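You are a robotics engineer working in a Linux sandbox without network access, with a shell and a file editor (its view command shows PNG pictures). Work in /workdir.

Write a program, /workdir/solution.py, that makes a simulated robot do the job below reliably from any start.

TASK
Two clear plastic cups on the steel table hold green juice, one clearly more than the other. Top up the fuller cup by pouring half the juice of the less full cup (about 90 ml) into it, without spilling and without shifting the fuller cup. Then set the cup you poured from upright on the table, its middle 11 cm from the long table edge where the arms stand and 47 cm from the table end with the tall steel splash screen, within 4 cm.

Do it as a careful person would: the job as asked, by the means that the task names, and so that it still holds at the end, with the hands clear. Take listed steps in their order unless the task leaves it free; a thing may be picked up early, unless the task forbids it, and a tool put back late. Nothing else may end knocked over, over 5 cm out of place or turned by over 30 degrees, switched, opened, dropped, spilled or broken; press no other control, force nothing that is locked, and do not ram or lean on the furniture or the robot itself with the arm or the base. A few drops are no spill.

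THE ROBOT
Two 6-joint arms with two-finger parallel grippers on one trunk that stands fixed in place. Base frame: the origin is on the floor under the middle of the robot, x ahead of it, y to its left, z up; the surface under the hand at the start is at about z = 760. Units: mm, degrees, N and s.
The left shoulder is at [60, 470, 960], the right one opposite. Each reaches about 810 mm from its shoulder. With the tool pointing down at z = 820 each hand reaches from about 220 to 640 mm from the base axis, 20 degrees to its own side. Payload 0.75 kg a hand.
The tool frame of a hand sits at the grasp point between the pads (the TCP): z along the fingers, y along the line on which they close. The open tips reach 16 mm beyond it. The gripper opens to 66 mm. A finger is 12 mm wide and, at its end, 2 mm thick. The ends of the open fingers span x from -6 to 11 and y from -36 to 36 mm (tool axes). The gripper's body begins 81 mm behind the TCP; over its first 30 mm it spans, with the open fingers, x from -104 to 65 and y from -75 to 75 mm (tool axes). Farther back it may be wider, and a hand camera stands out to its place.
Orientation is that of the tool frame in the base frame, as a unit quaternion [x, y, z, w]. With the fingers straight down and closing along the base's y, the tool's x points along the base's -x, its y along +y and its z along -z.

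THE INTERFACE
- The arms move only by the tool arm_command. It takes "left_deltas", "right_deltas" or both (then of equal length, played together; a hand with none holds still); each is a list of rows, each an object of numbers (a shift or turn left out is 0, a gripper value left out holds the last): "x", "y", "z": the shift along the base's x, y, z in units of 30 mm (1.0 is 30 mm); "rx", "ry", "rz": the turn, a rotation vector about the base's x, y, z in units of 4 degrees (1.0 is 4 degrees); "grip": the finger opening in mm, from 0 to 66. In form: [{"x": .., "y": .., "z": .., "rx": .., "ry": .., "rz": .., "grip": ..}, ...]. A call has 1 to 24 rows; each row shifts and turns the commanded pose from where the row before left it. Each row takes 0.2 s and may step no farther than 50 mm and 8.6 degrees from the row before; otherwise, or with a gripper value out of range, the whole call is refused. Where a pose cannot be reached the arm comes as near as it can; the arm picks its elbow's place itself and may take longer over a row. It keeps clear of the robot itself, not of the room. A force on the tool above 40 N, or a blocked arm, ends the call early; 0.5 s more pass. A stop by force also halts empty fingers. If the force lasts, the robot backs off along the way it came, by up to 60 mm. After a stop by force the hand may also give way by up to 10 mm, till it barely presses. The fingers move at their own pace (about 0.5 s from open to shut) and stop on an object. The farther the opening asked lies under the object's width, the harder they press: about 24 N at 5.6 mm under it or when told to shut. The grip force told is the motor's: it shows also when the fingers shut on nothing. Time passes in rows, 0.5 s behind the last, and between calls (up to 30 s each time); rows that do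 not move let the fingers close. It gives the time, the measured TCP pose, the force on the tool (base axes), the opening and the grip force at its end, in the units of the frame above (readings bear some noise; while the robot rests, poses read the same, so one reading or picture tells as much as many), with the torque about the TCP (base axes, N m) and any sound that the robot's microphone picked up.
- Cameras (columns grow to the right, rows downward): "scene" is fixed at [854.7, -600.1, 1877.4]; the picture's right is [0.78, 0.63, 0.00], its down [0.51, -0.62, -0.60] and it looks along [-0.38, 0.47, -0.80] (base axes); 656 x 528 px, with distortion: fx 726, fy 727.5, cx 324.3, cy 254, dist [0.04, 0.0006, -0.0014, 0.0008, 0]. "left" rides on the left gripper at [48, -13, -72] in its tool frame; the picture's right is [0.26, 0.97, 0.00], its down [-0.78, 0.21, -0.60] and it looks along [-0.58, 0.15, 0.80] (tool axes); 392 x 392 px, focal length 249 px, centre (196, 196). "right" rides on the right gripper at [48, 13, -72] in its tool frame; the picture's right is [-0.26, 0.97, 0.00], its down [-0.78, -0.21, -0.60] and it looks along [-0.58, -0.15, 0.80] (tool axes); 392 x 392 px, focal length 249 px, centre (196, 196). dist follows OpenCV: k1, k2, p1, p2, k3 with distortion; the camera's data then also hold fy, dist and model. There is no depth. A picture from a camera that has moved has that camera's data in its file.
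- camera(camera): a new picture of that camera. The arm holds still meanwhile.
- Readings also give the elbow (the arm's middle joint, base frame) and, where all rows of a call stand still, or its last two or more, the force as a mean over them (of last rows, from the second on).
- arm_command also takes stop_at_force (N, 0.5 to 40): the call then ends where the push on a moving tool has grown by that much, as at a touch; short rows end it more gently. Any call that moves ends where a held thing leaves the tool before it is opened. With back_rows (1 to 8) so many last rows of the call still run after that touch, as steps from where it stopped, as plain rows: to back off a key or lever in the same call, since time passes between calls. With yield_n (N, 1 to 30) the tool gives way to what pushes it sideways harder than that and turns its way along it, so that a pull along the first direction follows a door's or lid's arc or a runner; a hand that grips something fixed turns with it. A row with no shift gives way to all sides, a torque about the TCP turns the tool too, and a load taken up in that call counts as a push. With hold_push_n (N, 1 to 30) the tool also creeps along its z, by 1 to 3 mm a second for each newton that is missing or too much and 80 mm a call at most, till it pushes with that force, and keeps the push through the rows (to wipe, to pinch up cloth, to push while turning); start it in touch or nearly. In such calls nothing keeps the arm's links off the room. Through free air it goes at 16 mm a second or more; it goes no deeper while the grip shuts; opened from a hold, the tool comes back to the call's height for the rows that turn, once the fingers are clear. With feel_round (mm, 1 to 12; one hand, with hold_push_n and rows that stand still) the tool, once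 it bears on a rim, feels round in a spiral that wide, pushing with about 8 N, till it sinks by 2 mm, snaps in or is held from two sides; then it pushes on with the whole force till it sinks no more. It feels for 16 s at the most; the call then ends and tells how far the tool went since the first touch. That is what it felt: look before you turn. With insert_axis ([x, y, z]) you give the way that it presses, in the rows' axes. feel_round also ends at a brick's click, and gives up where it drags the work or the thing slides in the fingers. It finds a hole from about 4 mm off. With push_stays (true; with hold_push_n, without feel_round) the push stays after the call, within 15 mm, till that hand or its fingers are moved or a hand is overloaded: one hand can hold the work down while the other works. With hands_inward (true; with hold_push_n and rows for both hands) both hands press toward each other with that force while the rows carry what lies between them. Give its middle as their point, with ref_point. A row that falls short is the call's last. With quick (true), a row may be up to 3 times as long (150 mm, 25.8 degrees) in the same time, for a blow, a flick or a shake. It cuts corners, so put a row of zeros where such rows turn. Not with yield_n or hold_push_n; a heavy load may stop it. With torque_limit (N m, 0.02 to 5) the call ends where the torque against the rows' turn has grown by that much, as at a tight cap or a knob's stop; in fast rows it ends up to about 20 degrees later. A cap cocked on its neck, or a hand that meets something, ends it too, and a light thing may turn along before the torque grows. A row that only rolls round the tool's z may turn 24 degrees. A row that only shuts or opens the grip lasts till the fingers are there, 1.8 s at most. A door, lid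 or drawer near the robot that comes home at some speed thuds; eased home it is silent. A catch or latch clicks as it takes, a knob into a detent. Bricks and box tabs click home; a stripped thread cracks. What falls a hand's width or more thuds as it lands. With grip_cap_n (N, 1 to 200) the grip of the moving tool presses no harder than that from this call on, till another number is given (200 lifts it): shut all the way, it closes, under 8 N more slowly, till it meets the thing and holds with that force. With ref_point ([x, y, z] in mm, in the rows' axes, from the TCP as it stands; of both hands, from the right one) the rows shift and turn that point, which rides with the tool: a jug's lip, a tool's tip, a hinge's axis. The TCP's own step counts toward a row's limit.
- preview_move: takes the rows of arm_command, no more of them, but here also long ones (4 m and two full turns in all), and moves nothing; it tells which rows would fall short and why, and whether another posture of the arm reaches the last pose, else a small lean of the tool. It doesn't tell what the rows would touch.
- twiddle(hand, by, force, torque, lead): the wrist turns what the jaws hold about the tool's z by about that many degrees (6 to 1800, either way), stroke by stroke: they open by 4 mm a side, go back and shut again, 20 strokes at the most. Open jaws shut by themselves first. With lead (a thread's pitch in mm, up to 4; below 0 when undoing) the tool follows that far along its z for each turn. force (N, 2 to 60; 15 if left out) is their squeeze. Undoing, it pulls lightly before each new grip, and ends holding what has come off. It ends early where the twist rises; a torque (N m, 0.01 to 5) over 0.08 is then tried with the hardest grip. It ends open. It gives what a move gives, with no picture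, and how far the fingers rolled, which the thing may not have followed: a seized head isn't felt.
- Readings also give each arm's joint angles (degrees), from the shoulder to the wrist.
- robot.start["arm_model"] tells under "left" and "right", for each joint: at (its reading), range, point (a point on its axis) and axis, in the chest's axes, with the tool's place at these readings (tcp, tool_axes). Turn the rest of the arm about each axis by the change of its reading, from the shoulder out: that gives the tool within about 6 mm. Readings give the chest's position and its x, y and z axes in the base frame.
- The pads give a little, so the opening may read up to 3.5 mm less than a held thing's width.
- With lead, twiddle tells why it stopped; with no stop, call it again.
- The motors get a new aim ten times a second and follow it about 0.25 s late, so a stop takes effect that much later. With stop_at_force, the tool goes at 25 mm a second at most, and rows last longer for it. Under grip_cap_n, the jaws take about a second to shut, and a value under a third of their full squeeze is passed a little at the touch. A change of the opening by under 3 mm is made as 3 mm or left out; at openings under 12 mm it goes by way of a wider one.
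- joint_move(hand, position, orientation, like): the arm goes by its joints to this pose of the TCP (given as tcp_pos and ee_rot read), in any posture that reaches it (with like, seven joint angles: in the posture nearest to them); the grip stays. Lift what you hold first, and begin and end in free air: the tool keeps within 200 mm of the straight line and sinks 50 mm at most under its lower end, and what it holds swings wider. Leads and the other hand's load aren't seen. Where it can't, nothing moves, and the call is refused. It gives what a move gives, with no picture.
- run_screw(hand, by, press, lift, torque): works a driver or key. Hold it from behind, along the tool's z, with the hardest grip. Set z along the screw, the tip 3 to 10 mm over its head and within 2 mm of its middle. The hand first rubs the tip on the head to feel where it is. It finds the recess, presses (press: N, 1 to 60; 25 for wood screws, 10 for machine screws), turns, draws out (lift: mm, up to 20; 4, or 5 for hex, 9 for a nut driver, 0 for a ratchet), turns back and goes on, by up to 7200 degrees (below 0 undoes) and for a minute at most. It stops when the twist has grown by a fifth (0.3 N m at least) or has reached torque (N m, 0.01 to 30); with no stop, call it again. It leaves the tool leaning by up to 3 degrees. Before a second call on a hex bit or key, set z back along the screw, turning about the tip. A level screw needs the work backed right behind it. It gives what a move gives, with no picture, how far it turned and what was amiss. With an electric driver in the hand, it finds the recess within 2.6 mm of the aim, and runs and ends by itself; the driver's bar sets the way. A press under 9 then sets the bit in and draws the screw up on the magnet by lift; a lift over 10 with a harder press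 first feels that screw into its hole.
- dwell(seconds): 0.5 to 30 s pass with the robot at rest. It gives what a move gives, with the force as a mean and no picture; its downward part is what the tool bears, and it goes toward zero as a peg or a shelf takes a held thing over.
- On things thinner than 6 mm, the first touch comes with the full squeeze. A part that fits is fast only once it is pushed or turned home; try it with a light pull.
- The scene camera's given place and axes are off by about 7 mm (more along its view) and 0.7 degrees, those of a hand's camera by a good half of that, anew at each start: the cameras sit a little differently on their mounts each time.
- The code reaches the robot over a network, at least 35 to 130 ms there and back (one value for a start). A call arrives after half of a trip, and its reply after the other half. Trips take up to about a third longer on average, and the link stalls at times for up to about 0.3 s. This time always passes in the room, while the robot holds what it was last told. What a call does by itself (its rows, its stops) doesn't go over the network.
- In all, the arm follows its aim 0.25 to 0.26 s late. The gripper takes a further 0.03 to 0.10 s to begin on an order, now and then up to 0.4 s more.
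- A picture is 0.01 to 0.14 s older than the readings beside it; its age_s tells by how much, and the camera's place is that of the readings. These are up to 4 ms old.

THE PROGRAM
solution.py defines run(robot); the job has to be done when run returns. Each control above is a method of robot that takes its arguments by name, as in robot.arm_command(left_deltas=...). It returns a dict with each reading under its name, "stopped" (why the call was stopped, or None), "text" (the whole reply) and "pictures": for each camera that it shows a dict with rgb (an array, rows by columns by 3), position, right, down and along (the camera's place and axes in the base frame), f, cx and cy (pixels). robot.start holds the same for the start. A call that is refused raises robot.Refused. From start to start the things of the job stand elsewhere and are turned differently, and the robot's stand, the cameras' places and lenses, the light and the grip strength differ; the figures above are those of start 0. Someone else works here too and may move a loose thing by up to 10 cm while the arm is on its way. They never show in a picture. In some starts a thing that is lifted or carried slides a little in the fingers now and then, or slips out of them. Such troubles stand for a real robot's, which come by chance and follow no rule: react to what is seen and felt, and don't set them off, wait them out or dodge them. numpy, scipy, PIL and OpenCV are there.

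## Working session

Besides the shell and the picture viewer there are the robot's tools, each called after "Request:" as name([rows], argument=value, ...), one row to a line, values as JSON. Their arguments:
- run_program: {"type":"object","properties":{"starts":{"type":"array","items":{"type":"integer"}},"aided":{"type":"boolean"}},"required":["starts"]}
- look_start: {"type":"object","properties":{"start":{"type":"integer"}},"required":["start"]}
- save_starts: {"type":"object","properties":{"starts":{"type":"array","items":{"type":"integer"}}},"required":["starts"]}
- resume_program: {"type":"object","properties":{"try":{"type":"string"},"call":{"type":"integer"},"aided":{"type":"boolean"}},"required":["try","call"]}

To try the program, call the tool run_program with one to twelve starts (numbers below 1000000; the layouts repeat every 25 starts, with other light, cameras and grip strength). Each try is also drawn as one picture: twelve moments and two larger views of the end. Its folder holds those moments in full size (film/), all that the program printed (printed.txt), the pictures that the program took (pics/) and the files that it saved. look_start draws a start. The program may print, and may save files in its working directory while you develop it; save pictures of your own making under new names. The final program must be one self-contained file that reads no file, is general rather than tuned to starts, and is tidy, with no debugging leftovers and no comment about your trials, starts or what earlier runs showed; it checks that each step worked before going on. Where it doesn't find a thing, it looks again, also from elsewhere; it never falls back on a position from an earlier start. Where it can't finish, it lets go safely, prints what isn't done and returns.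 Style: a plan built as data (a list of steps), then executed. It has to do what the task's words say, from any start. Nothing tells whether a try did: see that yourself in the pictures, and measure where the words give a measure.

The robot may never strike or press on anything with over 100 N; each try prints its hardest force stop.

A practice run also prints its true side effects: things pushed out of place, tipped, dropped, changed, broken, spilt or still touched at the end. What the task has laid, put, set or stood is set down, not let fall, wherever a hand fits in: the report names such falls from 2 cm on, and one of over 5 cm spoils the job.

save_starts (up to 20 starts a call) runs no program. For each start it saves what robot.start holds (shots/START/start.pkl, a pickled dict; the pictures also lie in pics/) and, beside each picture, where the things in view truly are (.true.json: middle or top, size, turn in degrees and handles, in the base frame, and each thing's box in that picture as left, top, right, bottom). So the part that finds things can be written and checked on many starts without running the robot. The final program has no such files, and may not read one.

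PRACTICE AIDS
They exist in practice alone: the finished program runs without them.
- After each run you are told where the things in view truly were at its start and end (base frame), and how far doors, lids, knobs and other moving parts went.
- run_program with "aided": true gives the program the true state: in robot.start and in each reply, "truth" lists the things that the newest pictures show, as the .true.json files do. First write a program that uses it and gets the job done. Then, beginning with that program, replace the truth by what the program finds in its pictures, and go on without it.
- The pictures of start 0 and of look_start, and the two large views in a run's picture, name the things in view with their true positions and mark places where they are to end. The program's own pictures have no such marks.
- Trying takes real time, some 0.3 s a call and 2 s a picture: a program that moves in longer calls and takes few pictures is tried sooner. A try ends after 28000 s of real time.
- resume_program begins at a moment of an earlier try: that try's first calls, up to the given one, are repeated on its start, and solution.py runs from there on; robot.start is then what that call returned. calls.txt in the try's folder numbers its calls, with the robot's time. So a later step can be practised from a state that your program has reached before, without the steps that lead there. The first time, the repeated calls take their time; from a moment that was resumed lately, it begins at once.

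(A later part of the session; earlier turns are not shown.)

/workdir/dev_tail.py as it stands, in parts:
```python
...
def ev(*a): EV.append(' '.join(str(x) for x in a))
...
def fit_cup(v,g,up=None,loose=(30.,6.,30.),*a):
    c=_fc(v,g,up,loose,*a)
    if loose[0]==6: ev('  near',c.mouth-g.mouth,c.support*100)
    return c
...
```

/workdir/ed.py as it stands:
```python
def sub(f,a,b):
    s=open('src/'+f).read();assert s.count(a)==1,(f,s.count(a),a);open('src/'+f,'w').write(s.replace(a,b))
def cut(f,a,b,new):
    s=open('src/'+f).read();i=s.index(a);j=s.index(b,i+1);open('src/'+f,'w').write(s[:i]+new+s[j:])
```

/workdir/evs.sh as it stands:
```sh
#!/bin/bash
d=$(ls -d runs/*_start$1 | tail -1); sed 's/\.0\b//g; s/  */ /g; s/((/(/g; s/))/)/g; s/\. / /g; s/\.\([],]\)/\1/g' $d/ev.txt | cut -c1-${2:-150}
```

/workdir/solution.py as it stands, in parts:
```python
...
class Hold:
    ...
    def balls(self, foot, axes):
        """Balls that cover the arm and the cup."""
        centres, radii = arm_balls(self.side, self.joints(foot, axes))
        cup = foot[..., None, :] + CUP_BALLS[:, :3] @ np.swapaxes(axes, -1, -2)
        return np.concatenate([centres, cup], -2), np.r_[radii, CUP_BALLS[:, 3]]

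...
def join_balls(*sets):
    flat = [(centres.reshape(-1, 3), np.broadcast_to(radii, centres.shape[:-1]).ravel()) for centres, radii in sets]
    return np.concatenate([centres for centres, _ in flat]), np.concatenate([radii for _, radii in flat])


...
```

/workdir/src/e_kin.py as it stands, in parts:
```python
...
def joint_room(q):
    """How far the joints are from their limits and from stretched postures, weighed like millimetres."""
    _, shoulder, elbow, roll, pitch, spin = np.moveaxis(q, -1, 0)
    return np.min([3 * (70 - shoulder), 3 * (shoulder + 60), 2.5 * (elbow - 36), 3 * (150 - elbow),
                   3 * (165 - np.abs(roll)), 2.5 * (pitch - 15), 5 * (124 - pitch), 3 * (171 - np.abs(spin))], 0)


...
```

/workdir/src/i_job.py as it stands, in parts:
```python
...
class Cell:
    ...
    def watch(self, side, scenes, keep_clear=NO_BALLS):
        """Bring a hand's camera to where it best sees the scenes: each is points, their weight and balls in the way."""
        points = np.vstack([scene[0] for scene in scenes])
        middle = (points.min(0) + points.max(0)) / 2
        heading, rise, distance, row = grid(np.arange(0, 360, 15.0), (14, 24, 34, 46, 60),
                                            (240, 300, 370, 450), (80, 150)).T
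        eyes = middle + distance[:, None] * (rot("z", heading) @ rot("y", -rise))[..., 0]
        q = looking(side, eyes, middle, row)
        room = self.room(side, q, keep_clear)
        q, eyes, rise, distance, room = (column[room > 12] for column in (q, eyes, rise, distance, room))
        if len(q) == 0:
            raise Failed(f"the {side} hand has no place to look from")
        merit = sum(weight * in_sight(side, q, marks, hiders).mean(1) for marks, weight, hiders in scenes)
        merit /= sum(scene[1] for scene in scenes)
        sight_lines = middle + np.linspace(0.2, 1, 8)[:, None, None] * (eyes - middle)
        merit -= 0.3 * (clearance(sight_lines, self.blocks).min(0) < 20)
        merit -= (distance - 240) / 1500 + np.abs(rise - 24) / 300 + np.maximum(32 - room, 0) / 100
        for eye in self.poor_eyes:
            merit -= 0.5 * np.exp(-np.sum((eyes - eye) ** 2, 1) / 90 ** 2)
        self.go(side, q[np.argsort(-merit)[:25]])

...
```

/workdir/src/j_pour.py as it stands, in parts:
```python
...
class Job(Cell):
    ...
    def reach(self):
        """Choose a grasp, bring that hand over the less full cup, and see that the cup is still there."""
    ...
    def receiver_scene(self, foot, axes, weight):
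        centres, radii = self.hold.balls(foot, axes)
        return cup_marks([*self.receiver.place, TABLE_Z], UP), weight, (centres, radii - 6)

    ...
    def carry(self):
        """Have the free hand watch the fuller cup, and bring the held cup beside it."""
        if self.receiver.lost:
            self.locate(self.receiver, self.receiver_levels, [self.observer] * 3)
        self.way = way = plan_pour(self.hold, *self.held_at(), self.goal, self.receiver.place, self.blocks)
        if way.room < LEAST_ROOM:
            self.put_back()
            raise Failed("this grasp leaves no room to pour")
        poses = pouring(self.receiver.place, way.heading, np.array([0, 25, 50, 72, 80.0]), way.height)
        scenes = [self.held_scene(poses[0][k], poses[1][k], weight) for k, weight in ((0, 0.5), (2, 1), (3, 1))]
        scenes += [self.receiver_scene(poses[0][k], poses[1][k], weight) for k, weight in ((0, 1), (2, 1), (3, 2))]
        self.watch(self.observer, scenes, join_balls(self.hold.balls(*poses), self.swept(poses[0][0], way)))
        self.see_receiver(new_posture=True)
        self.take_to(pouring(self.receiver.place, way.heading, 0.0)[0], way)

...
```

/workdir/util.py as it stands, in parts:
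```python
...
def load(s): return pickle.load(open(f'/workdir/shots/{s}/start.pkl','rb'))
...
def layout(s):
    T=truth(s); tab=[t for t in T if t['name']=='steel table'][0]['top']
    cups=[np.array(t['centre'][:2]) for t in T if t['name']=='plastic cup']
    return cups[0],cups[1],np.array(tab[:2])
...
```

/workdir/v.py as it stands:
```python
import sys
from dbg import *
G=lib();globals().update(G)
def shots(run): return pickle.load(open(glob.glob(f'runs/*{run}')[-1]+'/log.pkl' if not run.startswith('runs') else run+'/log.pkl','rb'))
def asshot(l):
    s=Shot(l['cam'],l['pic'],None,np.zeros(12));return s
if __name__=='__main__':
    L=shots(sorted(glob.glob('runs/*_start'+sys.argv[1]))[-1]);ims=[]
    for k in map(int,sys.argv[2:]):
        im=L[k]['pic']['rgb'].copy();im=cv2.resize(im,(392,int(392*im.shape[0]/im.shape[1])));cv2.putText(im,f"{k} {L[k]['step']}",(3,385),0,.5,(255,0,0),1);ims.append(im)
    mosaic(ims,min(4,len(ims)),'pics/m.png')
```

View /workdir/runs/009_start207/film.png

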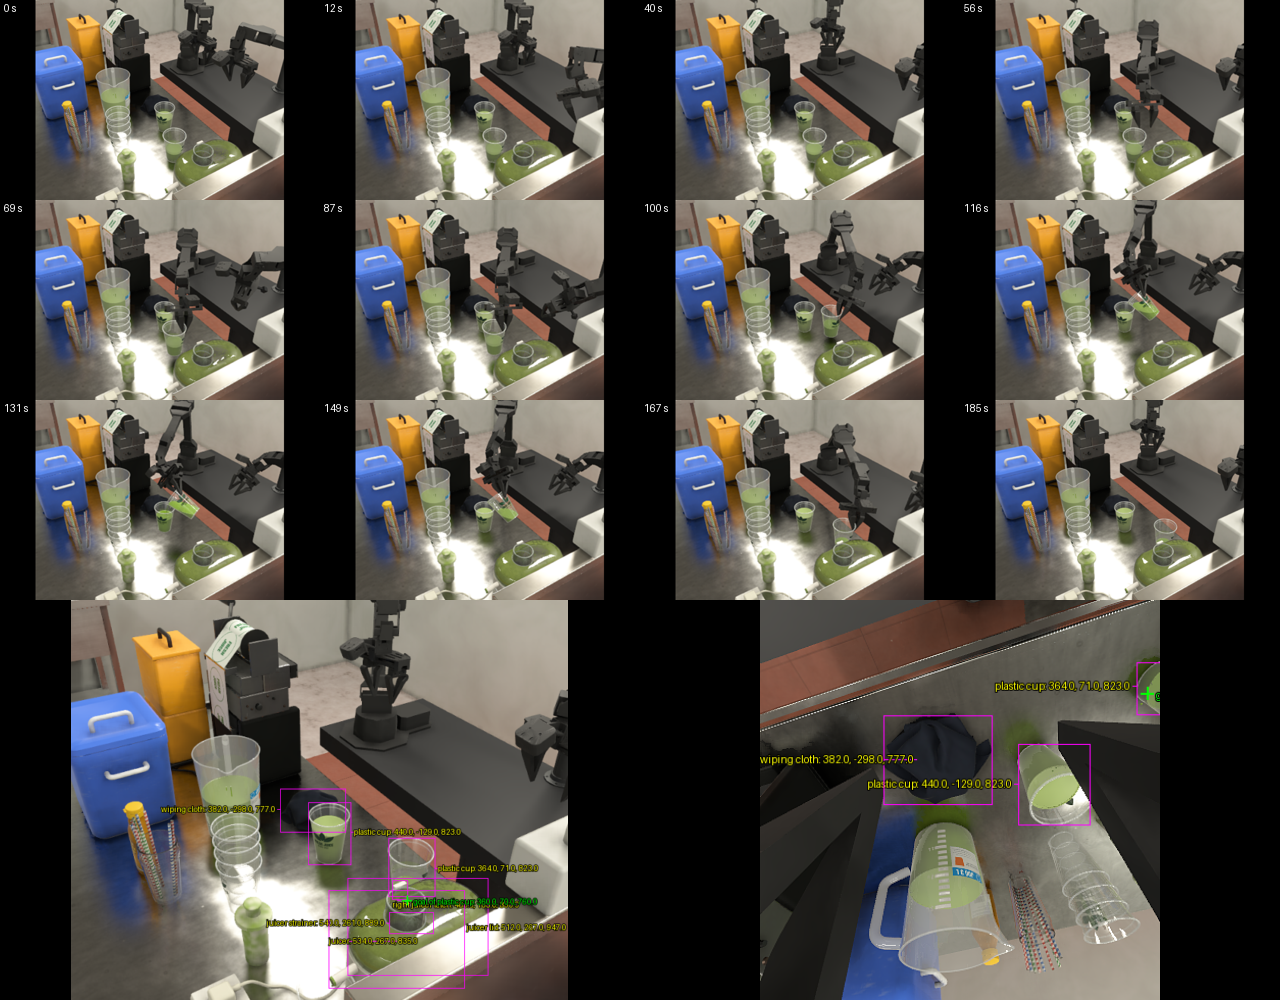

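```bash
cd /workdir; python3 v.py 207 9 12 14 20; ./evs.sh 206 | grep -A3 -e "STEP confirm" | cut -c1-120 | head -2;  ./evs.sh 206 | sed -n '/STEP set down/,$p' | grep -v -e near -e scan | cut -c1-110
```

```text
STEP confirm the table t45
 ok cpu0 ([([255.9, 578.4]), ([262.5, 595 ])], ([259.2, 586.7])
STEP set down t146
 shot 23 right t156 [([374, 113, 850], 2), ([440, -40, 823], 0)]
 held [369.2 116.9 850.6] tilt 0.1 ([-2.2, -0.2, -2.5]), 'a3 d2.3 L27.7 q0.70') gap 3.2 poured 85
 low 20 [369.8 114.9 782.6] [-6.1, 8.8, 2]
 shot 24 right t158 [([374, 111, 847], 1), ([440, -40, 823], 0)]
 held [369.4 115.3 845.1] tilt 0.6 ([-0.1, 1.8, -1 ]), 'a0 d0.2 L27 q0.68') gap 3.2 poured 85
 low 13 [370.4 114.6 774.4] [-8.1, 9.2, 1]
 low 9 [370.1 120.2 767.8] [1.5, -1.5, 4.5]
 low 6 [369.3 118.4 766 ] [-1, -1.5, 5.4]
 low 3 [369.6 118.7 762.9] [0.8, -2.6, 5.1]
 low 0 [369.6 116.2 759.8] [2, -1.3, 4.7]
 low -3 [369.6 116.2 758.6] [0.4, -0.4, 6.1]
 low -6 [370.4 115.5 757.9] [0.2, -0.5, 11.1]
 ok cpu1.1 
STEP check the place t171
 shot 25 right t174 [([375, 110, 823], 0), ([440, -40, 823], 0)]
 ok cpu0.7 
STEP clear the hands t174
 ok cpu0 
fmax 30
```

View /workdir/pics/m.png

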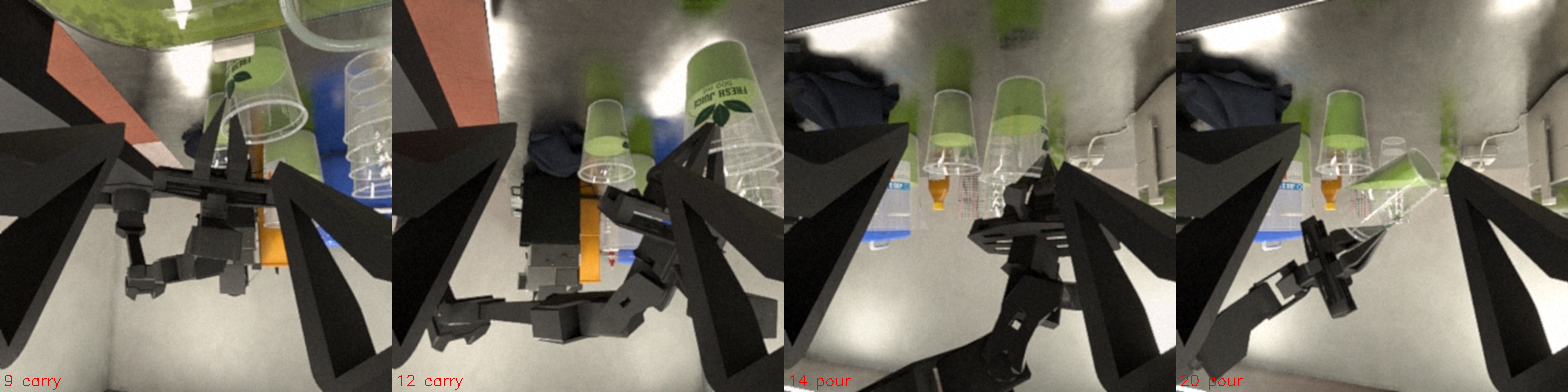

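```bash
cd /workdir; python3 - <<'E'
from ed import *
sub('j_pour.py','''        self.watch(self.observer, scenes, join_balls(self.hold.balls(*poses)''','''        scenes.append(self.receiver_scene(*self.held, 2))
        self.watch(self.observer, scenes, join_balls(self.hold.balls(*poses)''')
sub('e_kin.py','2.5 * (elbow - 36), 3','1.7 * (elbow - 35), 3')
sub('i_job.py','column[room > 12]','column[room > 18]')
sub('i_job.py','np.maximum(32 - room, 0) / 100','np.maximum(35 - room, 0) / 100')
s=open('dev_tail.py').read().replace("if loose[0]==6:","if loose==(6,1.5,5):");open('dev_tail.py','w').write(s)
E
cat src/*.py dev_tail.py > solution.py
cat > sm.py <<'E'
import sys,glob,re,pickle,numpy as np
from util import layout
for d in sorted(glob.glob(f'runs/{sys.argv[1]}_start*')):
    s=int(d.split('start')[1]);a,b,T=layout(s%25);E=open(d+'/ev.txt').read();L=pickle.load(open(d+'/log.pkl','rb'))
    c=re.search(r'confirm the table.*\n(?:.*\n)*? ok cpu.*\(\[ ?([\d.]+) *, +([\d.]+) *\]\)\)',E)
    ce=np.array([float(c[1]),float(c[2])])-T-[-310,540] if c else None
    H=[]
    for l in L:
        if l['held'] is not None and l['truth']:
            f,ax=l['held'];m=f+62.5*ax[:,2];t=min(l['truth'],key=lambda t:np.linalg.norm(np.array(t[0])-m))
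            H.append((np.linalg.norm(np.array(t[0])-m),abs(t[1]-np.degrees(np.arccos(min(1,ax[2,2]))))))
    q=[float(x) for x in re.findall(r'scan \w+ \[\(.*?q([\d.]+)',E.split('STEP pour')[-1].split('STEP bring')[0])]
    pre=re.findall(r'near.*\[ ?([\d.]+) ',E)
    print(s,'corner',ce.round() if c else None,'hold err',np.max(H,0).round() if H else '', 'minq',min(q,default=0),'near',pre[1::2],'shots',len(L),re.findall('fmax.*',E),re.findall(r'STEP reach.*\n(?:.*\n)*? ok cpu\S+ (.*)',E)[-1:])
E
```

```text
(no output)
```

Request:
run_program(starts=[301,304,305,310,312,316,317,319,322,323], aided=true)

```text
start 301: the program ran to its end; ended at 191 s after 98 calls; force stops 0; side effects: none; picture: runs/010_start301/film.png
truly, at the start (base frame, mm): plastic cup middle [512.0, -10.0, 823.0], turned 12.0 degrees; plastic cup middle [493.0, -169.0, 823.0], turned -174.0 degrees; steel table top [610.0, -50.0, 760.0], turned -90.0 degrees; right juicer latch middle [539.0, 133.0, 890.0], turned to 0.0 degrees (shut 0.0, open 28.0); juicer lid middle [562.0, 217.0, 947.0], turned -90.0 degrees; pulp lump middle [458.0, 201.0, 795.0], turned 160.0 degrees; pulp lump middle [455.0, 221.0, 792.0], turned 99.0 degrees; pulp box middle [456.0, 217.0, 805.0], turned -90.0 degrees; wiping cloth middle [432.0, -348.0, 777.0], its own corners [[451.0, -413.0, 761.0], [510.0, -340.0, 763.0], [424.0, -252.0, 761.0], [384.0, -370.0, 761.0]], 23% lying open; juicer strainer middle [590.0, 211.0, 889.0], turned -90.0 degrees; left juicer latch middle [539.0, 301.0, 890.0], turned to 0.0 degrees (shut 0.0, open 28.0); juicer middle [584.0, 217.0, 835.0], turned -90.0 degrees
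truly, at the end (base frame, mm): plastic cup middle [416.0, 16.0, 823.0], turned -9.0 degrees; plastic cup middle [493.0, -169.0, 823.0], turned -174.0 degrees; steel table top [610.0, -50.0, 760.0], turned -90.0 degrees; juicer lid middle [562.0, 217.0, 947.0], turned -90.0 degrees; pulp lump middle [455.0, 221.0, 792.0], turned 99.0 degrees; left juicer latch middle [539.0, 301.0, 890.0], turned to 0.0 degrees (shut 0.0, open 28.0); pulp lump middle [458.0, 201.0, 795.0], turned 160.0 degrees; pulp box middle [456.0, 217.0, 805.0], turned -90.0 degrees; wiping cloth middle [432.0, -348.0, 777.0], its own corners [[451.0, -413.0, 761.0], [510.0, -340.0, 763.0], [424.0, -252.0, 761.0], [384.0, -370.0, 761.0]], 23% lying open; right juicer latch middle [539.0, 133.0, 890.0], turned to 0.0 degrees (shut 0.0, open 28.0); pulp lump middle [459.0, 200.0, 779.0], turned -39.0 degrees; pulp lump middle [488.0, 199.0, 789.0], turned -108.0 degrees; pulp lump middle [486.0, 202.0, 778.0], turned 62.0 degrees; juicer strainer middle [590.0, 211.0, 889.0], turned -90.0 degrees
truly, parts that move: right juicer latch turns from 0 (shut) to 28 (open) degrees: 0 at the start, 0 to 0 on the way, 0 at the end; left juicer latch turns from 0 (shut) to 28 (open) degrees: 0 at the start, 0 to 0 on the way, 0 at the end; tool drawer slides from 0 (shut) to 340 (open) mm: 0 at the start, 0 to 0 on the way, 0 at the end
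pour: the fuller cup is not seen where it was
pour: the cup has slid in the fingers
poured 89 ml of 171 ml
the cup stands 4 mm from its place

start 304: the program ran to its end; ended at 168 s after 77 calls; force stops 0; side effects: none; picture: runs/010_start304/film.png
truly, at the start (base frame, mm): plastic cup middle [301.0, 83.0, 823.0], turned -8.0 degrees; plastic cup middle [465.0, -100.0, 823.0], turned 40.0 degrees; steel table top [560.0, 0.0, 760.0], turned -90.0 degrees; right juicer latch middle [489.0, 183.0, 890.0], turned to 0.0 degrees (shut 0.0, open 28.0); juicer lid middle [512.0, 267.0, 947.0], turned -90.0 degrees; pulp lump middle [408.0, 250.0, 795.0], turned 160.0 degrees; pulp box middle [407.0, 267.0, 805.0], turned -90.0 degrees; pulp lump middle [405.0, 271.0, 792.0], turned 99.0 degrees; pulp lump middle [409.0, 250.0, 779.0], turned -39.0 degrees; juicer strainer middle [540.0, 261.0, 889.0], turned -90.0 degrees; left juicer latch middle [489.0, 351.0, 890.0], turned to 0.0 degrees (shut 0.0, open 28.0); wiping cloth middle [382.0, -298.0, 777.0], its own corners [[401.0, -363.0, 761.0], [460.0, -290.0, 763.0], [374.0, -202.0, 761.0], [334.0, -320.0, 761.0]], 23% lying open; juicer middle [534.0, 267.0, 835.0], turned -90.0 degrees
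truly, at the end (base frame, mm): plastic cup middle [366.0, 68.0, 823.0], turned -97.0 degrees; plastic cup middle [465.0, -100.0, 823.0], turned 40.0 degrees; steel table top [560.0, 0.0, 760.0], turned -90.0 degrees; juicer lid middle [512.0, 267.0, 947.0], turned -90.0 degrees; right juicer latch middle [489.0, 183.0, 890.0], turned to 0.0 degrees (shut 0.0, open 28.0); left juicer latch middle [489.0, 351.0, 890.0], turned to 0.0 degrees (shut 0.0, open 28.0); pulp lump middle [408.0, 250.0, 795.0], turned 160.0 degrees; pulp lump middle [405.0, 271.0, 792.0], turned 99.0 degrees; pulp box middle [407.0, 267.0, 805.0], turned -90.0 degrees; wiping cloth middle [382.0, -298.0, 777.0], its own corners [[401.0, -363.0, 761.0], [460.0, -290.0, 763.0], [374.0, -202.0, 761.0], [334.0, -320.0, 761.0]], 23% lying open; pulp lump middle [409.0, 250.0, 779.0], turned -39.0 degrees; pulp lump middle [438.0, 249.0, 789.0], turned -108.0 degrees; yellow power lead middle [445.0, 530.0, 1003.0]; juicer strainer middle [540.0, 261.0, 889.0], turned -90.0 degrees; juicer middle [534.0, 267.0, 835.0], turned -90.0 degrees; film roll middle [406.0, -612.0, 1152.0], turned to -0.0 degrees (shut 0.0, open 360.0)
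truly, parts that move: right juicer latch turns from 0 (shut) to 28 (open) degrees: 0 at the start, 0 to 0 on the way, 0 at the end; left juicer latch turns from 0 (shut) to 28 (open) degrees: 0 at the start, 0 to 0 on the way, 0 at the end; juicer speed dial turns from 0 (shut) to 90 (open) degrees: 0 at the start, 0 to 0 on the way, 0 at the end; film roll turns from 0 (shut) to 360 (open) degrees: -0 at the start, -0 to -0 on the way, -0 at the end; tool drawer slides from 0 (shut) to 340 (open) mm: 0 at the start, 0 to 0 on the way, 0 at the end
poured 81 ml of 167 ml
the cup stands 3 mm from its place

start 305: the program ran to its end; ended at 168 s after 75 calls; force stops 0; side effects: none; picture: runs/010_start305/film.png
truly, at the start (base frame, mm): plastic cup middle [300.0, 32.0, 823.0], turned -154.0 degrees; plastic cup middle [416.0, -127.0, 823.0], turned 138.0 degrees; steel table top [560.0, 0.0, 760.0], turned -90.0 degrees; right juicer latch middle [489.0, 183.0, 890.0], turned to 0.0 degrees (shut 0.0, open 28.0); juicer lid middle [512.0, 267.0, 947.0], turned -90.0 degrees; pulp lump middle [408.0, 250.0, 795.0], turned 160.0 degrees; pulp box middle [407.0, 267.0, 805.0], turned -90.0 degrees; pulp lump middle [405.0, 271.0, 792.0], turned 99.0 degrees; juicer strainer middle [540.0, 261.0, 889.0], turned -90.0 degrees; wiping cloth middle [382.0, -298.0, 777.0], its own corners [[401.0, -363.0, 761.0], [460.0, -290.0, 763.0], [374.0, -202.0, 761.0], [334.0, -320.0, 761.0]], 23% lying open; left juicer latch middle [489.0, 351.0, 890.0], turned to 0.0 degrees (shut 0.0, open 28.0); juicer middle [534.0, 267.0, 835.0], turned -90.0 degrees; plastic cup middle [685.0, -86.0, 914.0], turned 75.0 degrees
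truly, at the end (base frame, mm): plastic cup middle [370.0, 64.0, 823.0], turned 104.0 degrees; plastic cup middle [416.0, -127.0, 823.0], turned 138.0 degrees; steel table top [560.0, 0.0, 760.0], turned -90.0 degrees; juicer lid middle [512.0, 267.0, 947.0], turned -90.0 degrees; right juicer latch middle [489.0, 183.0, 890.0], turned to 0.0 degrees (shut 0.0, open 28.0); pulp lump middle [408.0, 250.0, 795.0], turned 160.0 degrees; left juicer latch middle [489.0, 351.0, 890.0], turned to 0.0 degrees (shut 0.0, open 28.0); wiping cloth middle [382.0, -298.0, 777.0], its own corners [[401.0, -363.0, 761.0], [460.0, -290.0, 763.0], [374.0, -202.0, 761.0], [334.0, -320.0, 761.0]], 23% lying open; pulp box middle [407.0, 267.0, 805.0], turned -90.0 degrees; yellow power lead middle [445.0, 530.0, 1003.0]; juicer strainer middle [540.0, 261.0, 889.0], turned -90.0 degrees; juicer middle [534.0, 267.0, 835.0], turned -90.0 degrees; film roll middle [406.0, -612.0, 1152.0], turned to -0.0 degrees (shut 0.0, open 360.0); cup sealer middle [402.0, -608.0, 970.0], turned -90.0 degrees; measuring jug middle [584.0, -363.0, 875.0], turned 69.0 degrees
truly, parts that move: right juicer latch turns from 0 (shut) to 28 (open) degrees: 0 at the start, 0 to 0 on the way, 0 at the end; left juicer latch turns from 0 (shut) to 28 (open) degrees: 0 at the start, 0 to 0 on the way, 0 at the end; juicer speed dial turns from 0 (shut) to 90 (open) degrees: 0 at the start, 0 to 0 on the way, 0 at the end; film roll turns from 0 (shut) to 360 (open) degrees: -0 at the start, -0 to -0 on the way, -0 at the end; tool drawer slides from 0 (shut) to 340 (open) mm: 0 at the start, 0 to 0 on the way, 0 at the end
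poured 83 ml of 170 ml
the cup stands 5 mm from its place

start 310: the program ran to its end; ended at 175 s after 87 calls; force stops 0; side effects: none; picture: runs/010_start310/film.png
truly, at the start (base frame, mm): plastic cup middle [408.0, 51.0, 823.0], turned -139.0 degrees; plastic cup middle [477.0, -117.0, 823.0], turned -107.0 degrees; steel table top [560.0, 0.0, 760.0], turned -90.0 degrees; right juicer latch middle [489.0, 183.0, 890.0], turned to 0.0 degrees (shut 0.0, open 28.0); juicer lid middle [512.0, 267.0, 947.0], turned -90.0 degrees; pulp lump middle [408.0, 250.0, 795.0], turned 160.0 degrees; pulp box middle [407.0, 267.0, 805.0], turned -90.0 degrees; pulp lump middle [405.0, 271.0, 792.0], turned 99.0 degrees; juicer strainer middle [540.0, 261.0, 889.0], turned -90.0 degrees; left juicer latch middle [489.0, 351.0, 890.0], turned to 0.0 degrees (shut 0.0, open 28.0); juicer middle [534.0, 267.0, 835.0], turned -90.0 degrees; wiping cloth middle [382.0, -298.0, 777.0], its own corners [[401.0, -363.0, 761.0], [460.0, -290.0, 763.0], [374.0, -202.0, 761.0], [334.0, -320.0, 761.0]], 23% lying open; yellow power lead middle [445.0, 530.0, 1003.0]
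truly, at the end (base frame, mm): plastic cup middle [387.0, 83.0, 823.0], turned -106.0 degrees; plastic cup middle [477.0, -117.0, 823.0], turned -107.0 degrees; steel table top [560.0, 0.0, 760.0], turned -90.0 degrees; juicer lid middle [512.0, 267.0, 947.0], turned -90.0 degrees; right juicer latch middle [489.0, 183.0, 890.0], turned to 0.0 degrees (shut 0.0, open 28.0); pulp lump middle [408.0, 250.0, 795.0], turned 160.0 degrees; left juicer latch middle [489.0, 351.0, 890.0], turned to 0.0 degrees (shut 0.0, open 28.0); pulp lump middle [405.0, 271.0, 792.0], turned 99.0 degrees; pulp box middle [407.0, 267.0, 805.0], turned -90.0 degrees; wiping cloth middle [382.0, -298.0, 777.0], its own corners [[401.0, -363.0, 761.0], [460.0, -290.0, 763.0], [374.0, -202.0, 761.0], [334.0, -320.0, 761.0]], 23% lying open; pulp lump middle [409.0, 250.0, 779.0], turned -39.0 degrees; yellow power lead middle [445.0, 530.0, 1003.0]; juicer strainer middle [540.0, 261.0, 889.0], turned -90.0 degrees; pulp lump middle [436.0, 251.0, 778.0], turned 62.0 degrees; juicer middle [534.0, 267.0, 835.0], turned -90.0 degrees; film roll middle [406.0, -612.0, 1152.0], turned to -0.0 degrees (shut 0.0, open 360.0)
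truly, parts that move: right juicer latch turns from 0 (shut) to 28 (open) degrees: 0 at the start, 0 to 0 on the way, 0 at the end; left juicer latch turns from 0 (shut) to 28 (open) degrees: 0 at the start, 0 to 0 on the way, 0 at the end; juicer speed dial turns from 0 (shut) to 90 (open) degrees: 0 at the start, 0 to 0 on the way, 0 at the end; film roll turns from 0 (shut) to 360 (open) degrees: -0 at the start, -0 to -0 on the way, -0 at the end
carry: the fuller cup is not seen where it was
the less full cup seems to have lost 128 ml, the fuller one to have gained 96
poured 96 ml of 185 ml
the cup stands 5 mm from its place

start 312: the program ran to its end; ended at 157 s after 80 calls; force stops 0; side effects: none; picture: runs/010_start312/film.png
truly, at the start (base frame, mm): plastic cup middle [310.0, 79.0, 823.0], turned 55.0 degrees; plastic cup middle [467.0, -124.0, 823.0], turned -168.0 degrees; steel table top [560.0, 0.0, 760.0], turned -90.0 degrees; right juicer latch middle [489.0, 183.0, 890.0], turned to 0.0 degrees (shut 0.0, open 28.0); juicer lid middle [512.0, 267.0, 947.0], turned -90.0 degrees; pulp lump middle [408.0, 251.0, 795.0], turned 160.0 degrees; pulp box middle [406.0, 267.0, 805.0], turned -90.0 degrees; pulp lump middle [405.0, 271.0, 792.0], turned 99.0 degrees; juicer strainer middle [540.0, 261.0, 889.0], turned -90.0 degrees; left juicer latch middle [489.0, 351.0, 890.0], turned to 0.0 degrees (shut 0.0, open 28.0); juicer middle [534.0, 267.0, 835.0], turned -90.0 degrees; wiping cloth middle [382.0, -298.0, 777.0], its own corners [[401.0, -363.0, 761.0], [460.0, -290.0, 763.0], [374.0, -202.0, 761.0], [334.0, -320.0, 761.0]], 23% lying open
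truly, at the end (base frame, mm): plastic cup middle [365.0, 67.0, 823.0], turned -33.0 degrees; plastic cup middle [467.0, -124.0, 823.0], turned -168.0 degrees; steel table top [560.0, 0.0, 760.0], turned -90.0 degrees; juicer lid middle [512.0, 267.0, 947.0], turned -90.0 degrees; right juicer latch middle [489.0, 183.0, 890.0], turned to 0.0 degrees (shut 0.0, open 28.0); pulp lump middle [408.0, 251.0, 795.0], turned 160.0 degrees; left juicer latch middle [489.0, 351.0, 890.0], turned to 0.0 degrees (shut 0.0, open 28.0); pulp lump middle [405.0, 271.0, 792.0], turned 99.0 degrees; pulp box middle [406.0, 267.0, 805.0], turned -90.0 degrees; wiping cloth middle [382.0, -298.0, 777.0], its own corners [[401.0, -363.0, 761.0], [460.0, -290.0, 763.0], [374.0, -202.0, 761.0], [334.0, -320.0, 761.0]], 23% lying open; pulp lump middle [409.0, 250.0, 779.0], turned -39.0 degrees; pulp lump middle [408.0, 279.0, 780.0], turned -89.0 degrees; pulp lump middle [437.0, 279.0, 797.0], turned -149.0 degrees; pulp lump middle [438.0, 249.0, 789.0], turned -108.0 degrees; yellow power lead middle [445.0, 530.0, 1003.0]; juicer strainer middle [540.0, 261.0, 889.0], turned -90.0 degrees
truly, parts that move: right juicer latch turns from 0 (shut) to 28 (open) degrees: 0 at the start, 0 to 0 on the way, 0 at the end; left juicer latch turns from 0 (shut) to 28 (open) degrees: 0 at the start, 0 to 0 on the way, 0 at the end; juicer speed dial turns from 0 (shut) to 90 (open) degrees: 0 at the start, 0 to 0 on the way, 0 at the end; film roll turns from 0 (shut) to 360 (open) degrees: -0 at the start, -0 to -0 on the way, -0 at the end; tool drawer slides from 0 (shut) to 340 (open) mm: 0 at the start, 0 to 0 on the way, 0 at the end
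poured 83 ml of 171 ml
the cup stands 3 mm from its place

start 316: the program ran to its end; ended at 152 s after 75 calls; force stops 0; side effects: none; picture: runs/010_start316/film.png
truly, at the start (base frame, mm): plastic cup middle [354.0, 42.0, 823.0], turned -123.0 degrees; plastic cup middle [494.0, -130.0, 823.0], turned 159.0 degrees; steel table top [560.0, 0.0, 760.0], turned -90.0 degrees; right juicer latch middle [489.0, 183.0, 890.0], turned to 0.0 degrees (shut 0.0, open 28.0); juicer lid middle [512.0, 267.0, 947.0], turned -90.0 degrees; wiping cloth middle [382.0, -298.0, 777.0], its own corners [[401.0, -363.0, 761.0], [460.0, -290.0, 763.0], [374.0, -202.0, 761.0], [334.0, -320.0, 761.0]], 23% lying open; pulp lump middle [408.0, 251.0, 795.0], turned 160.0 degrees; pulp box middle [406.0, 267.0, 805.0], turned -90.0 degrees; pulp lump middle [405.0, 271.0, 792.0], turned 99.0 degrees; juicer strainer middle [540.0, 261.0, 889.0], turned -90.0 degrees; left juicer latch middle [489.0, 351.0, 890.0], turned to 0.0 degrees (shut 0.0, open 28.0); measuring jug middle [585.0, -363.0, 875.0], turned 69.0 degrees; juicer middle [534.0, 267.0, 835.0], turned -90.0 degrees; plastic cup middle [685.0, -86.0, 914.0], turned 75.0 degrees; plastic cup middle [685.0, -86.0, 884.0], turned 75.0 degrees; plastic cup middle [685.0, -86.0, 853.0], turned 75.0 degrees
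truly, at the end (base frame, mm): plastic cup middle [366.0, 61.0, 823.0], turned -106.0 degrees; plastic cup middle [494.0, -130.0, 823.0], turned 159.0 degrees; steel table top [560.0, 0.0, 760.0], turned -90.0 degrees; juicer lid middle [512.0, 267.0, 947.0], turned -90.0 degrees; right juicer latch middle [489.0, 183.0, 890.0], turned to 0.0 degrees (shut 0.0, open 28.0); pulp lump middle [408.0, 251.0, 795.0], turned 160.0 degrees; left juicer latch middle [489.0, 351.0, 890.0], turned to 0.0 degrees (shut 0.0, open 28.0); pulp lump middle [405.0, 271.0, 792.0], turned 99.0 degrees; pulp box middle [406.0, 267.0, 805.0], turned -90.0 degrees; wiping cloth middle [382.0, -298.0, 777.0], its own corners [[401.0, -363.0, 761.0], [460.0, -290.0, 763.0], [374.0, -202.0, 761.0], [334.0, -320.0, 761.0]], 23% lying open; pulp lump middle [409.0, 250.0, 779.0], turned -39.0 degrees; pulp lump middle [438.0, 249.0, 789.0], turned -108.0 degrees; yellow power lead middle [445.0, 530.0, 1003.0]; juicer strainer middle [540.0, 261.0, 889.0], turned -90.0 degrees; juicer middle [534.0, 267.0, 835.0], turned -90.0 degrees; cup sealer middle [402.0, -607.0, 970.0], turned -90.0 degrees
truly, parts that move: right juicer latch turns from 0 (shut) to 28 (open) degrees: 0 at the start, 0 to 0 on the way, 0 at the end; left juicer latch turns from 0 (shut) to 28 (open) degrees: 0 at the start, 0 to 0 on the way, 0 at the end; juicer speed dial turns from 0 (shut) to 90 (open) degrees: 0 at the start, 0 to 0 on the way, 0 at the end; sealer plate slides from 0 (shut) to 26 (open) mm: -0 at the start, -0 to -0 on the way, -0 at the end; tool drawer slides from 0 (shut) to 340 (open) mm: 0 at the start, 0 to 0 on the way, 0 at the end
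poured 82 ml of 170 ml
the cup stands 4 mm from its place

start 317: the program ran to its end; ended at 163 s after 75 calls; force stops 0; side effects: none; picture: runs/010_start317/film.png
truly, at the start (base frame, mm): plastic cup middle [555.0, 205.0, 823.0], turned 178.0 degrees; plastic cup middle [439.0, -7.0, 823.0], turned -46.0 degrees; steel table top [610.0, 100.0, 760.0], turned -90.0 degrees; right juicer latch middle [539.0, 283.0, 890.0], turned to 0.0 degrees (shut 0.0, open 28.0); juicer lid middle [562.0, 367.0, 947.0], turned -90.0 degrees; wiping cloth middle [432.0, -198.0, 777.0], its own corners [[451.0, -263.0, 761.0], [510.0, -190.0, 763.0], [424.0, -102.0, 761.0], [384.0, -220.0, 761.0]], 23% lying open; pulp lump middle [458.0, 351.0, 795.0], turned 160.0 degrees; pulp box middle [456.0, 367.0, 805.0], turned -90.0 degrees; pulp lump middle [455.0, 371.0, 792.0], turned 99.0 degrees; juicer strainer middle [590.0, 361.0, 889.0], turned -90.0 degrees; left juicer latch middle [539.0, 451.0, 890.0], turned to 0.0 degrees (shut 0.0, open 28.0); juicer middle [584.0, 367.0, 835.0], turned -90.0 degrees
truly, at the end (base frame, mm): plastic cup middle [418.0, 171.0, 823.0], turned 136.0 degrees; plastic cup middle [439.0, -7.0, 823.0], turned -46.0 degrees; steel table top [610.0, 100.0, 760.0], turned -90.0 degrees; film roll middle [456.0, -512.0, 1152.0], turned to -0.0 degrees (shut 0.0, open 360.0); sealer plate middle [441.0, -512.0, 944.0], slid to -0.0 (shut 0.0, open 26.0); right juicer latch middle [539.0, 283.0, 890.0], turned to 0.0 degrees (shut 0.0, open 28.0); wiping cloth middle [432.0, -198.0, 777.0], its own corners [[451.0, -263.0, 761.0], [510.0, -190.0, 763.0], [424.0, -102.0, 761.0], [384.0, -220.0, 761.0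]], 23% lying open; cup sealer middle [452.0, -507.0, 970.0], turned -90.0 degrees; juicer lid middle [562.0, 367.0, 947.0], turned -90.0 degrees; pulp lump middle [458.0, 351.0, 795.0], turned 160.0 degrees; pulp box middle [456.0, 367.0, 805.0], turned -90.0 degrees; sealer drawer middle [416.0, -512.0, 822.0], slid to 0.0 (shut 0.0, open 125.0); left juicer latch middle [539.0, 451.0, 890.0], turned to 0.0 degrees (shut 0.0, open 28.0); juicer strainer middle [590.0, 361.0, 889.0], turned -90.0 degrees
truly, parts that move: right juicer latch turns from 0 (shut) to 28 (open) degrees: 0 at the start, 0 to 0 on the way, 0 at the end; left juicer latch turns from 0 (shut) to 28 (open) degrees: 0 at the start, 0 to 0 on the way, 0 at the end; juicer speed dial turns from 0 (shut) to 90 (open) degrees: 0 at the start, 0 to 0 on the way, 0 at the end; film roll turns from 0 (shut) to 360 (open) degrees: -0 at the start, -0 to -0 on the way, -0 at the end; sealer drawer slides from 0 (shut) to 125 (open) mm: 0 at the start, 0 to 0 on the way, 0 at the end; tool drawer slides from 0 (shut) to 340 (open) mm: 0 at the start, 0 to 0 on the way, 0 at the end; sealer plate slides from 0 (shut) to 26 (open) mm: -0 at the start, -0 to -0 on the way, -0 at the end
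poured 84 ml of 171 ml
the cup stands 2 mm from its place

start 319: the program ran to its end; ended at 226 s after 132 calls; force stops 0; side effects: none; picture: runs/010_start319/film.png
truly, at the start (base frame, mm): plastic cup middle [480.0, 100.0, 823.0], turned 163.0 degrees; plastic cup middle [469.0, -99.0, 823.0], turned -70.0 degrees; steel table top [560.0, 0.0, 760.0], turned -90.0 degrees; juicer lid middle [512.0, 267.0, 947.0], turned -90.0 degrees; right juicer latch middle [489.0, 183.0, 890.0], turned to 0.0 degrees (shut 0.0, open 28.0); juicer strainer middle [540.0, 261.0, 889.0], turned -90.0 degrees; pulp lump middle [408.0, 250.0, 795.0], turned 160.0 degrees; left juicer latch middle [489.0, 351.0, 890.0], turned to 0.0 degrees (shut 0.0, open 28.0); pulp box middle [407.0, 267.0, 805.0], turned -90.0 degrees; juicer middle [534.0, 267.0, 835.0], turned -90.0 degrees; wiping cloth middle [382.0, -298.0, 777.0], its own corners [[401.0, -363.0, 761.0], [460.0, -290.0, 763.0], [374.0, -202.0, 761.0], [334.0, -320.0, 761.0]], 23% lying open; yellow power lead middle [445.0, 530.0, 1003.0]; plastic cup middle [541.0, 404.0, 823.0], turned 110.0 degrees; juicer speed dial middle [633.0, 323.0, 830.0], turned to 0.0 degrees (shut 0.0, open 90.0)
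truly, at the end (base frame, mm): plastic cup middle [367.0, 68.0, 823.0], turned 118.0 degrees; plastic cup middle [469.0, -99.0, 823.0], turned -70.0 degrees; steel table top [560.0, 0.0, 760.0], turned -90.0 degrees; juicer lid middle [512.0, 267.0, 947.0], turned -90.0 degrees; right juicer latch middle [489.0, 183.0, 890.0], turned to 0.0 degrees (shut 0.0, open 28.0); left juicer latch middle [489.0, 351.0, 890.0], turned to 0.0 degrees (shut 0.0, open 28.0); wiping cloth middle [382.0, -298.0, 777.0], its own corners [[401.0, -363.0, 761.0], [460.0, -290.0, 763.0], [374.0, -202.0, 761.0], [334.0, -320.0, 761.0]], 23% lying open; juicer strainer middle [540.0, 261.0, 889.0], turned -90.0 degrees; yellow power lead middle [445.0, 530.0, 1003.0]; juicer middle [534.0, 267.0, 835.0], turned -90.0 degrees; film roll middle [406.0, -612.0, 1152.0], turned to -0.0 degrees (shut 0.0, open 360.0); cup sealer middle [402.0, -608.0, 970.0], turned -90.0 degrees; measuring jug middle [584.0, -363.0, 875.0], turned 69.0 degrees; plastic cup middle [541.0, 404.0, 823.0], turned 110.0 degrees
truly, parts that move: right juicer latch turns from 0 (shut) to 28 (open) degrees: 0 at the start, 0 to 0 on the way, 0 at the end; left juicer latch turns from 0 (shut) to 28 (open) degrees: 0 at the start, 0 to 0 on the way, 0 at the end; juicer speed dial turns from 0 (shut) to 90 (open) degrees: 0 at the start, 0 to 0 on the way, 0 at the end; film roll turns from 0 (shut) to 360 (open) degrees: -0 at the start, -0 to -0 on the way, -0 at the end
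bring: this grasp leaves no room to set the cup down
poured 89 ml of 171 ml
the cup stands 1 mm from its place

start 322: the program ran to its end; ended at 153 s after 69 calls; force stops 0; side effects: none; picture: runs/010_start322/film.png
truly, at the start (base frame, mm): plastic cup middle [449.0, 79.0, 823.0], turned -9.0 degrees; plastic cup middle [465.0, -61.0, 823.0], turned -17.0 degrees; steel table top [560.0, 50.0, 760.0], turned -90.0 degrees; right juicer latch middle [489.0, 233.0, 890.0], turned to 0.0 degrees (shut 0.0, open 28.0); juicer lid middle [512.0, 317.0, 947.0], turned -90.0 degrees; juicer strainer middle [540.0, 311.0, 889.0], turned -90.0 degrees; pulp lump middle [408.0, 301.0, 795.0], turned 160.0 degrees; pulp box middle [406.0, 317.0, 805.0], turned -90.0 degrees; left juicer latch middle [489.0, 401.0, 890.0], turned to 0.0 degrees (shut 0.0, open 28.0); juicer middle [534.0, 317.0, 835.0], turned -90.0 degrees; wiping cloth middle [382.0, -248.0, 777.0], its own corners [[401.0, -313.0, 761.0], [460.0, -240.0, 763.0], [374.0, -152.0, 761.0], [334.0, -270.0, 761.0]], 23% lying open; yellow power lead middle [445.0, 580.0, 1003.0]; plastic cup middle [685.0, -36.0, 914.0], turned 75.0 degrees
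truly, at the end (base frame, mm): plastic cup middle [367.0, 128.0, 823.0], turned 19.0 degrees; plastic cup middle [465.0, -61.0, 823.0], turned -17.0 degrees; steel table top [560.0, 50.0, 760.0], turned -90.0 degrees; right juicer latch middle [489.0, 233.0, 890.0], turned to 0.0 degrees (shut 0.0, open 28.0); juicer lid middle [512.0, 317.0, 947.0], turned -90.0 degrees; pulp lump middle [408.0, 301.0, 795.0], turned 160.0 degrees; wiping cloth middle [382.0, -248.0, 777.0], its own corners [[401.0, -313.0, 761.0], [460.0, -240.0, 763.0], [374.0, -152.0, 761.0], [334.0, -270.0, 761.0]], 23% lying open; pulp lump middle [405.0, 321.0, 792.0], turned 99.0 degrees; pulp box middle [406.0, 317.0, 805.0], turned -90.0 degrees; pulp lump middle [409.0, 300.0, 779.0], turned -39.0 degrees; left juicer latch middle [489.0, 401.0, 890.0], turned to 0.0 degrees (shut 0.0, open 28.0); film roll middle [406.0, -562.0, 1152.0], turned to -0.0 degrees (shut 0.0, open 360.0); pulp lump middle [408.0, 329.0, 780.0], turned -89.0 degrees; pulp lump middle [438.0, 299.0, 789.0], turned -108.0 degrees; pulp lump middle [437.0, 329.0, 797.0], turned -149.0 degrees; juicer strainer middle [540.0, 311.0, 889.0], turned -90.0 degrees
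truly, parts that move: right juicer latch turns from 0 (shut) to 28 (open) degrees: 0 at the start, 0 to 0 on the way, 0 at the end; left juicer latch turns from 0 (shut) to 28 (open) degrees: 0 at the start, 0 to 0 on the way, 0 at the end; juicer speed dial turns from 0 (shut) to 90 (open) degrees: 0 at the start, 0 to 0 on the way, 0 at the end; film roll turns from 0 (shut) to 360 (open) degrees: -0 at the start, -0 to -0 on the way, -0 at the end; tool drawer slides from 0 (shut) to 340 (open) mm: 0 at the start, 0 to 0 on the way, 0 at the end
poured 88 ml of 173 ml
the cup stands 3 mm from its place

start 323: the program ran to its end; ended at 157 s after 75 calls; force stops 0; side effects: none; picture: runs/010_start323/film.png
truly, at the start (base frame, mm): plastic cup middle [388.0, 43.0, 823.0], turned -120.0 degrees; plastic cup middle [456.0, -92.0, 823.0], turned 84.0 degrees; steel table top [610.0, 50.0, 760.0], turned -90.0 degrees; right juicer latch middle [539.0, 233.0, 890.0], turned to 0.0 degrees (shut 0.0, open 28.0); juicer lid middle [562.0, 317.0, 947.0], turned -90.0 degrees; pulp lump middle [458.0, 301.0, 795.0], turned 160.0 degrees; pulp box middle [456.0, 317.0, 805.0], turned -90.0 degrees; juicer strainer middle [590.0, 311.0, 889.0], turned -90.0 degrees; left juicer latch middle [539.0, 401.0, 890.0], turned to 0.0 degrees (shut 0.0, open 28.0); juicer middle [584.0, 317.0, 835.0], turned -90.0 degrees; wiping cloth middle [432.0, -248.0, 777.0], its own corners [[451.0, -313.0, 761.0], [510.0, -240.0, 763.0], [424.0, -152.0, 761.0], [384.0, -270.0, 761.0]], 23% lying open
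truly, at the end (base frame, mm): plastic cup middle [420.0, 128.0, 823.0], turned -69.0 degrees; plastic cup middle [456.0, -92.0, 823.0], turned 84.0 degrees; steel table top [610.0, 50.0, 760.0], turned -90.0 degrees; right juicer latch middle [539.0, 233.0, 890.0], turned to 0.0 degrees (shut 0.0, open 28.0); juicer lid middle [562.0, 317.0, 947.0], turned -90.0 degrees; wiping cloth middle [432.0, -248.0, 777.0], its own corners [[451.0, -313.0, 761.0], [510.0, -240.0, 763.0], [424.0, -152.0, 761.0], [384.0, -270.0, 761.0]], 23% lying open; pulp lump middle [458.0, 301.0, 795.0], turned 160.0 degrees; pulp box middle [456.0, 317.0, 805.0], turned -90.0 degrees; film roll middle [456.0, -562.0, 1152.0], turned to -0.0 degrees (shut 0.0, open 360.0); pulp lump middle [459.0, 300.0, 779.0], turned -39.0 degrees; pulp lump middle [488.0, 299.0, 789.0], turned -108.0 degrees; left juicer latch middle [539.0, 401.0, 890.0], turned to 0.0 degrees (shut 0.0, open 28.0); cup sealer middle [452.0, -557.0, 970.0], turned -90.0 degrees; pulp lump middle [486.0, 302.0, 778.0], turned 62.0 degrees; juicer strainer middle [590.0, 311.0, 889.0], turned -90.0 degrees; yellow power lead middle [495.0, 580.0, 1003.0]
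truly, parts that move: right juicer latch turns from 0 (shut) to 28 (open) degrees: 0 at the start, 0 to 0 on the way, 0 at the end; left juicer latch turns from 0 (shut) to 28 (open) degrees: 0 at the start, 0 to 0 on the way, 0 at the end; juicer speed dial turns from 0 (shut) to 90 (open) degrees: 0 at the start, 0 to 0 on the way, 0 at the end; film roll turns from 0 (shut) to 360 (open) degrees: -0 at the start, -0 to -0 on the way, -0 at the end; tool drawer slides from 0 (shut) to 340 (open) mm: 0 at the start, 0 to 0 on the way, 0 at the end
poured 88 ml of 171 ml
the cup stands 5 mm from its place
```

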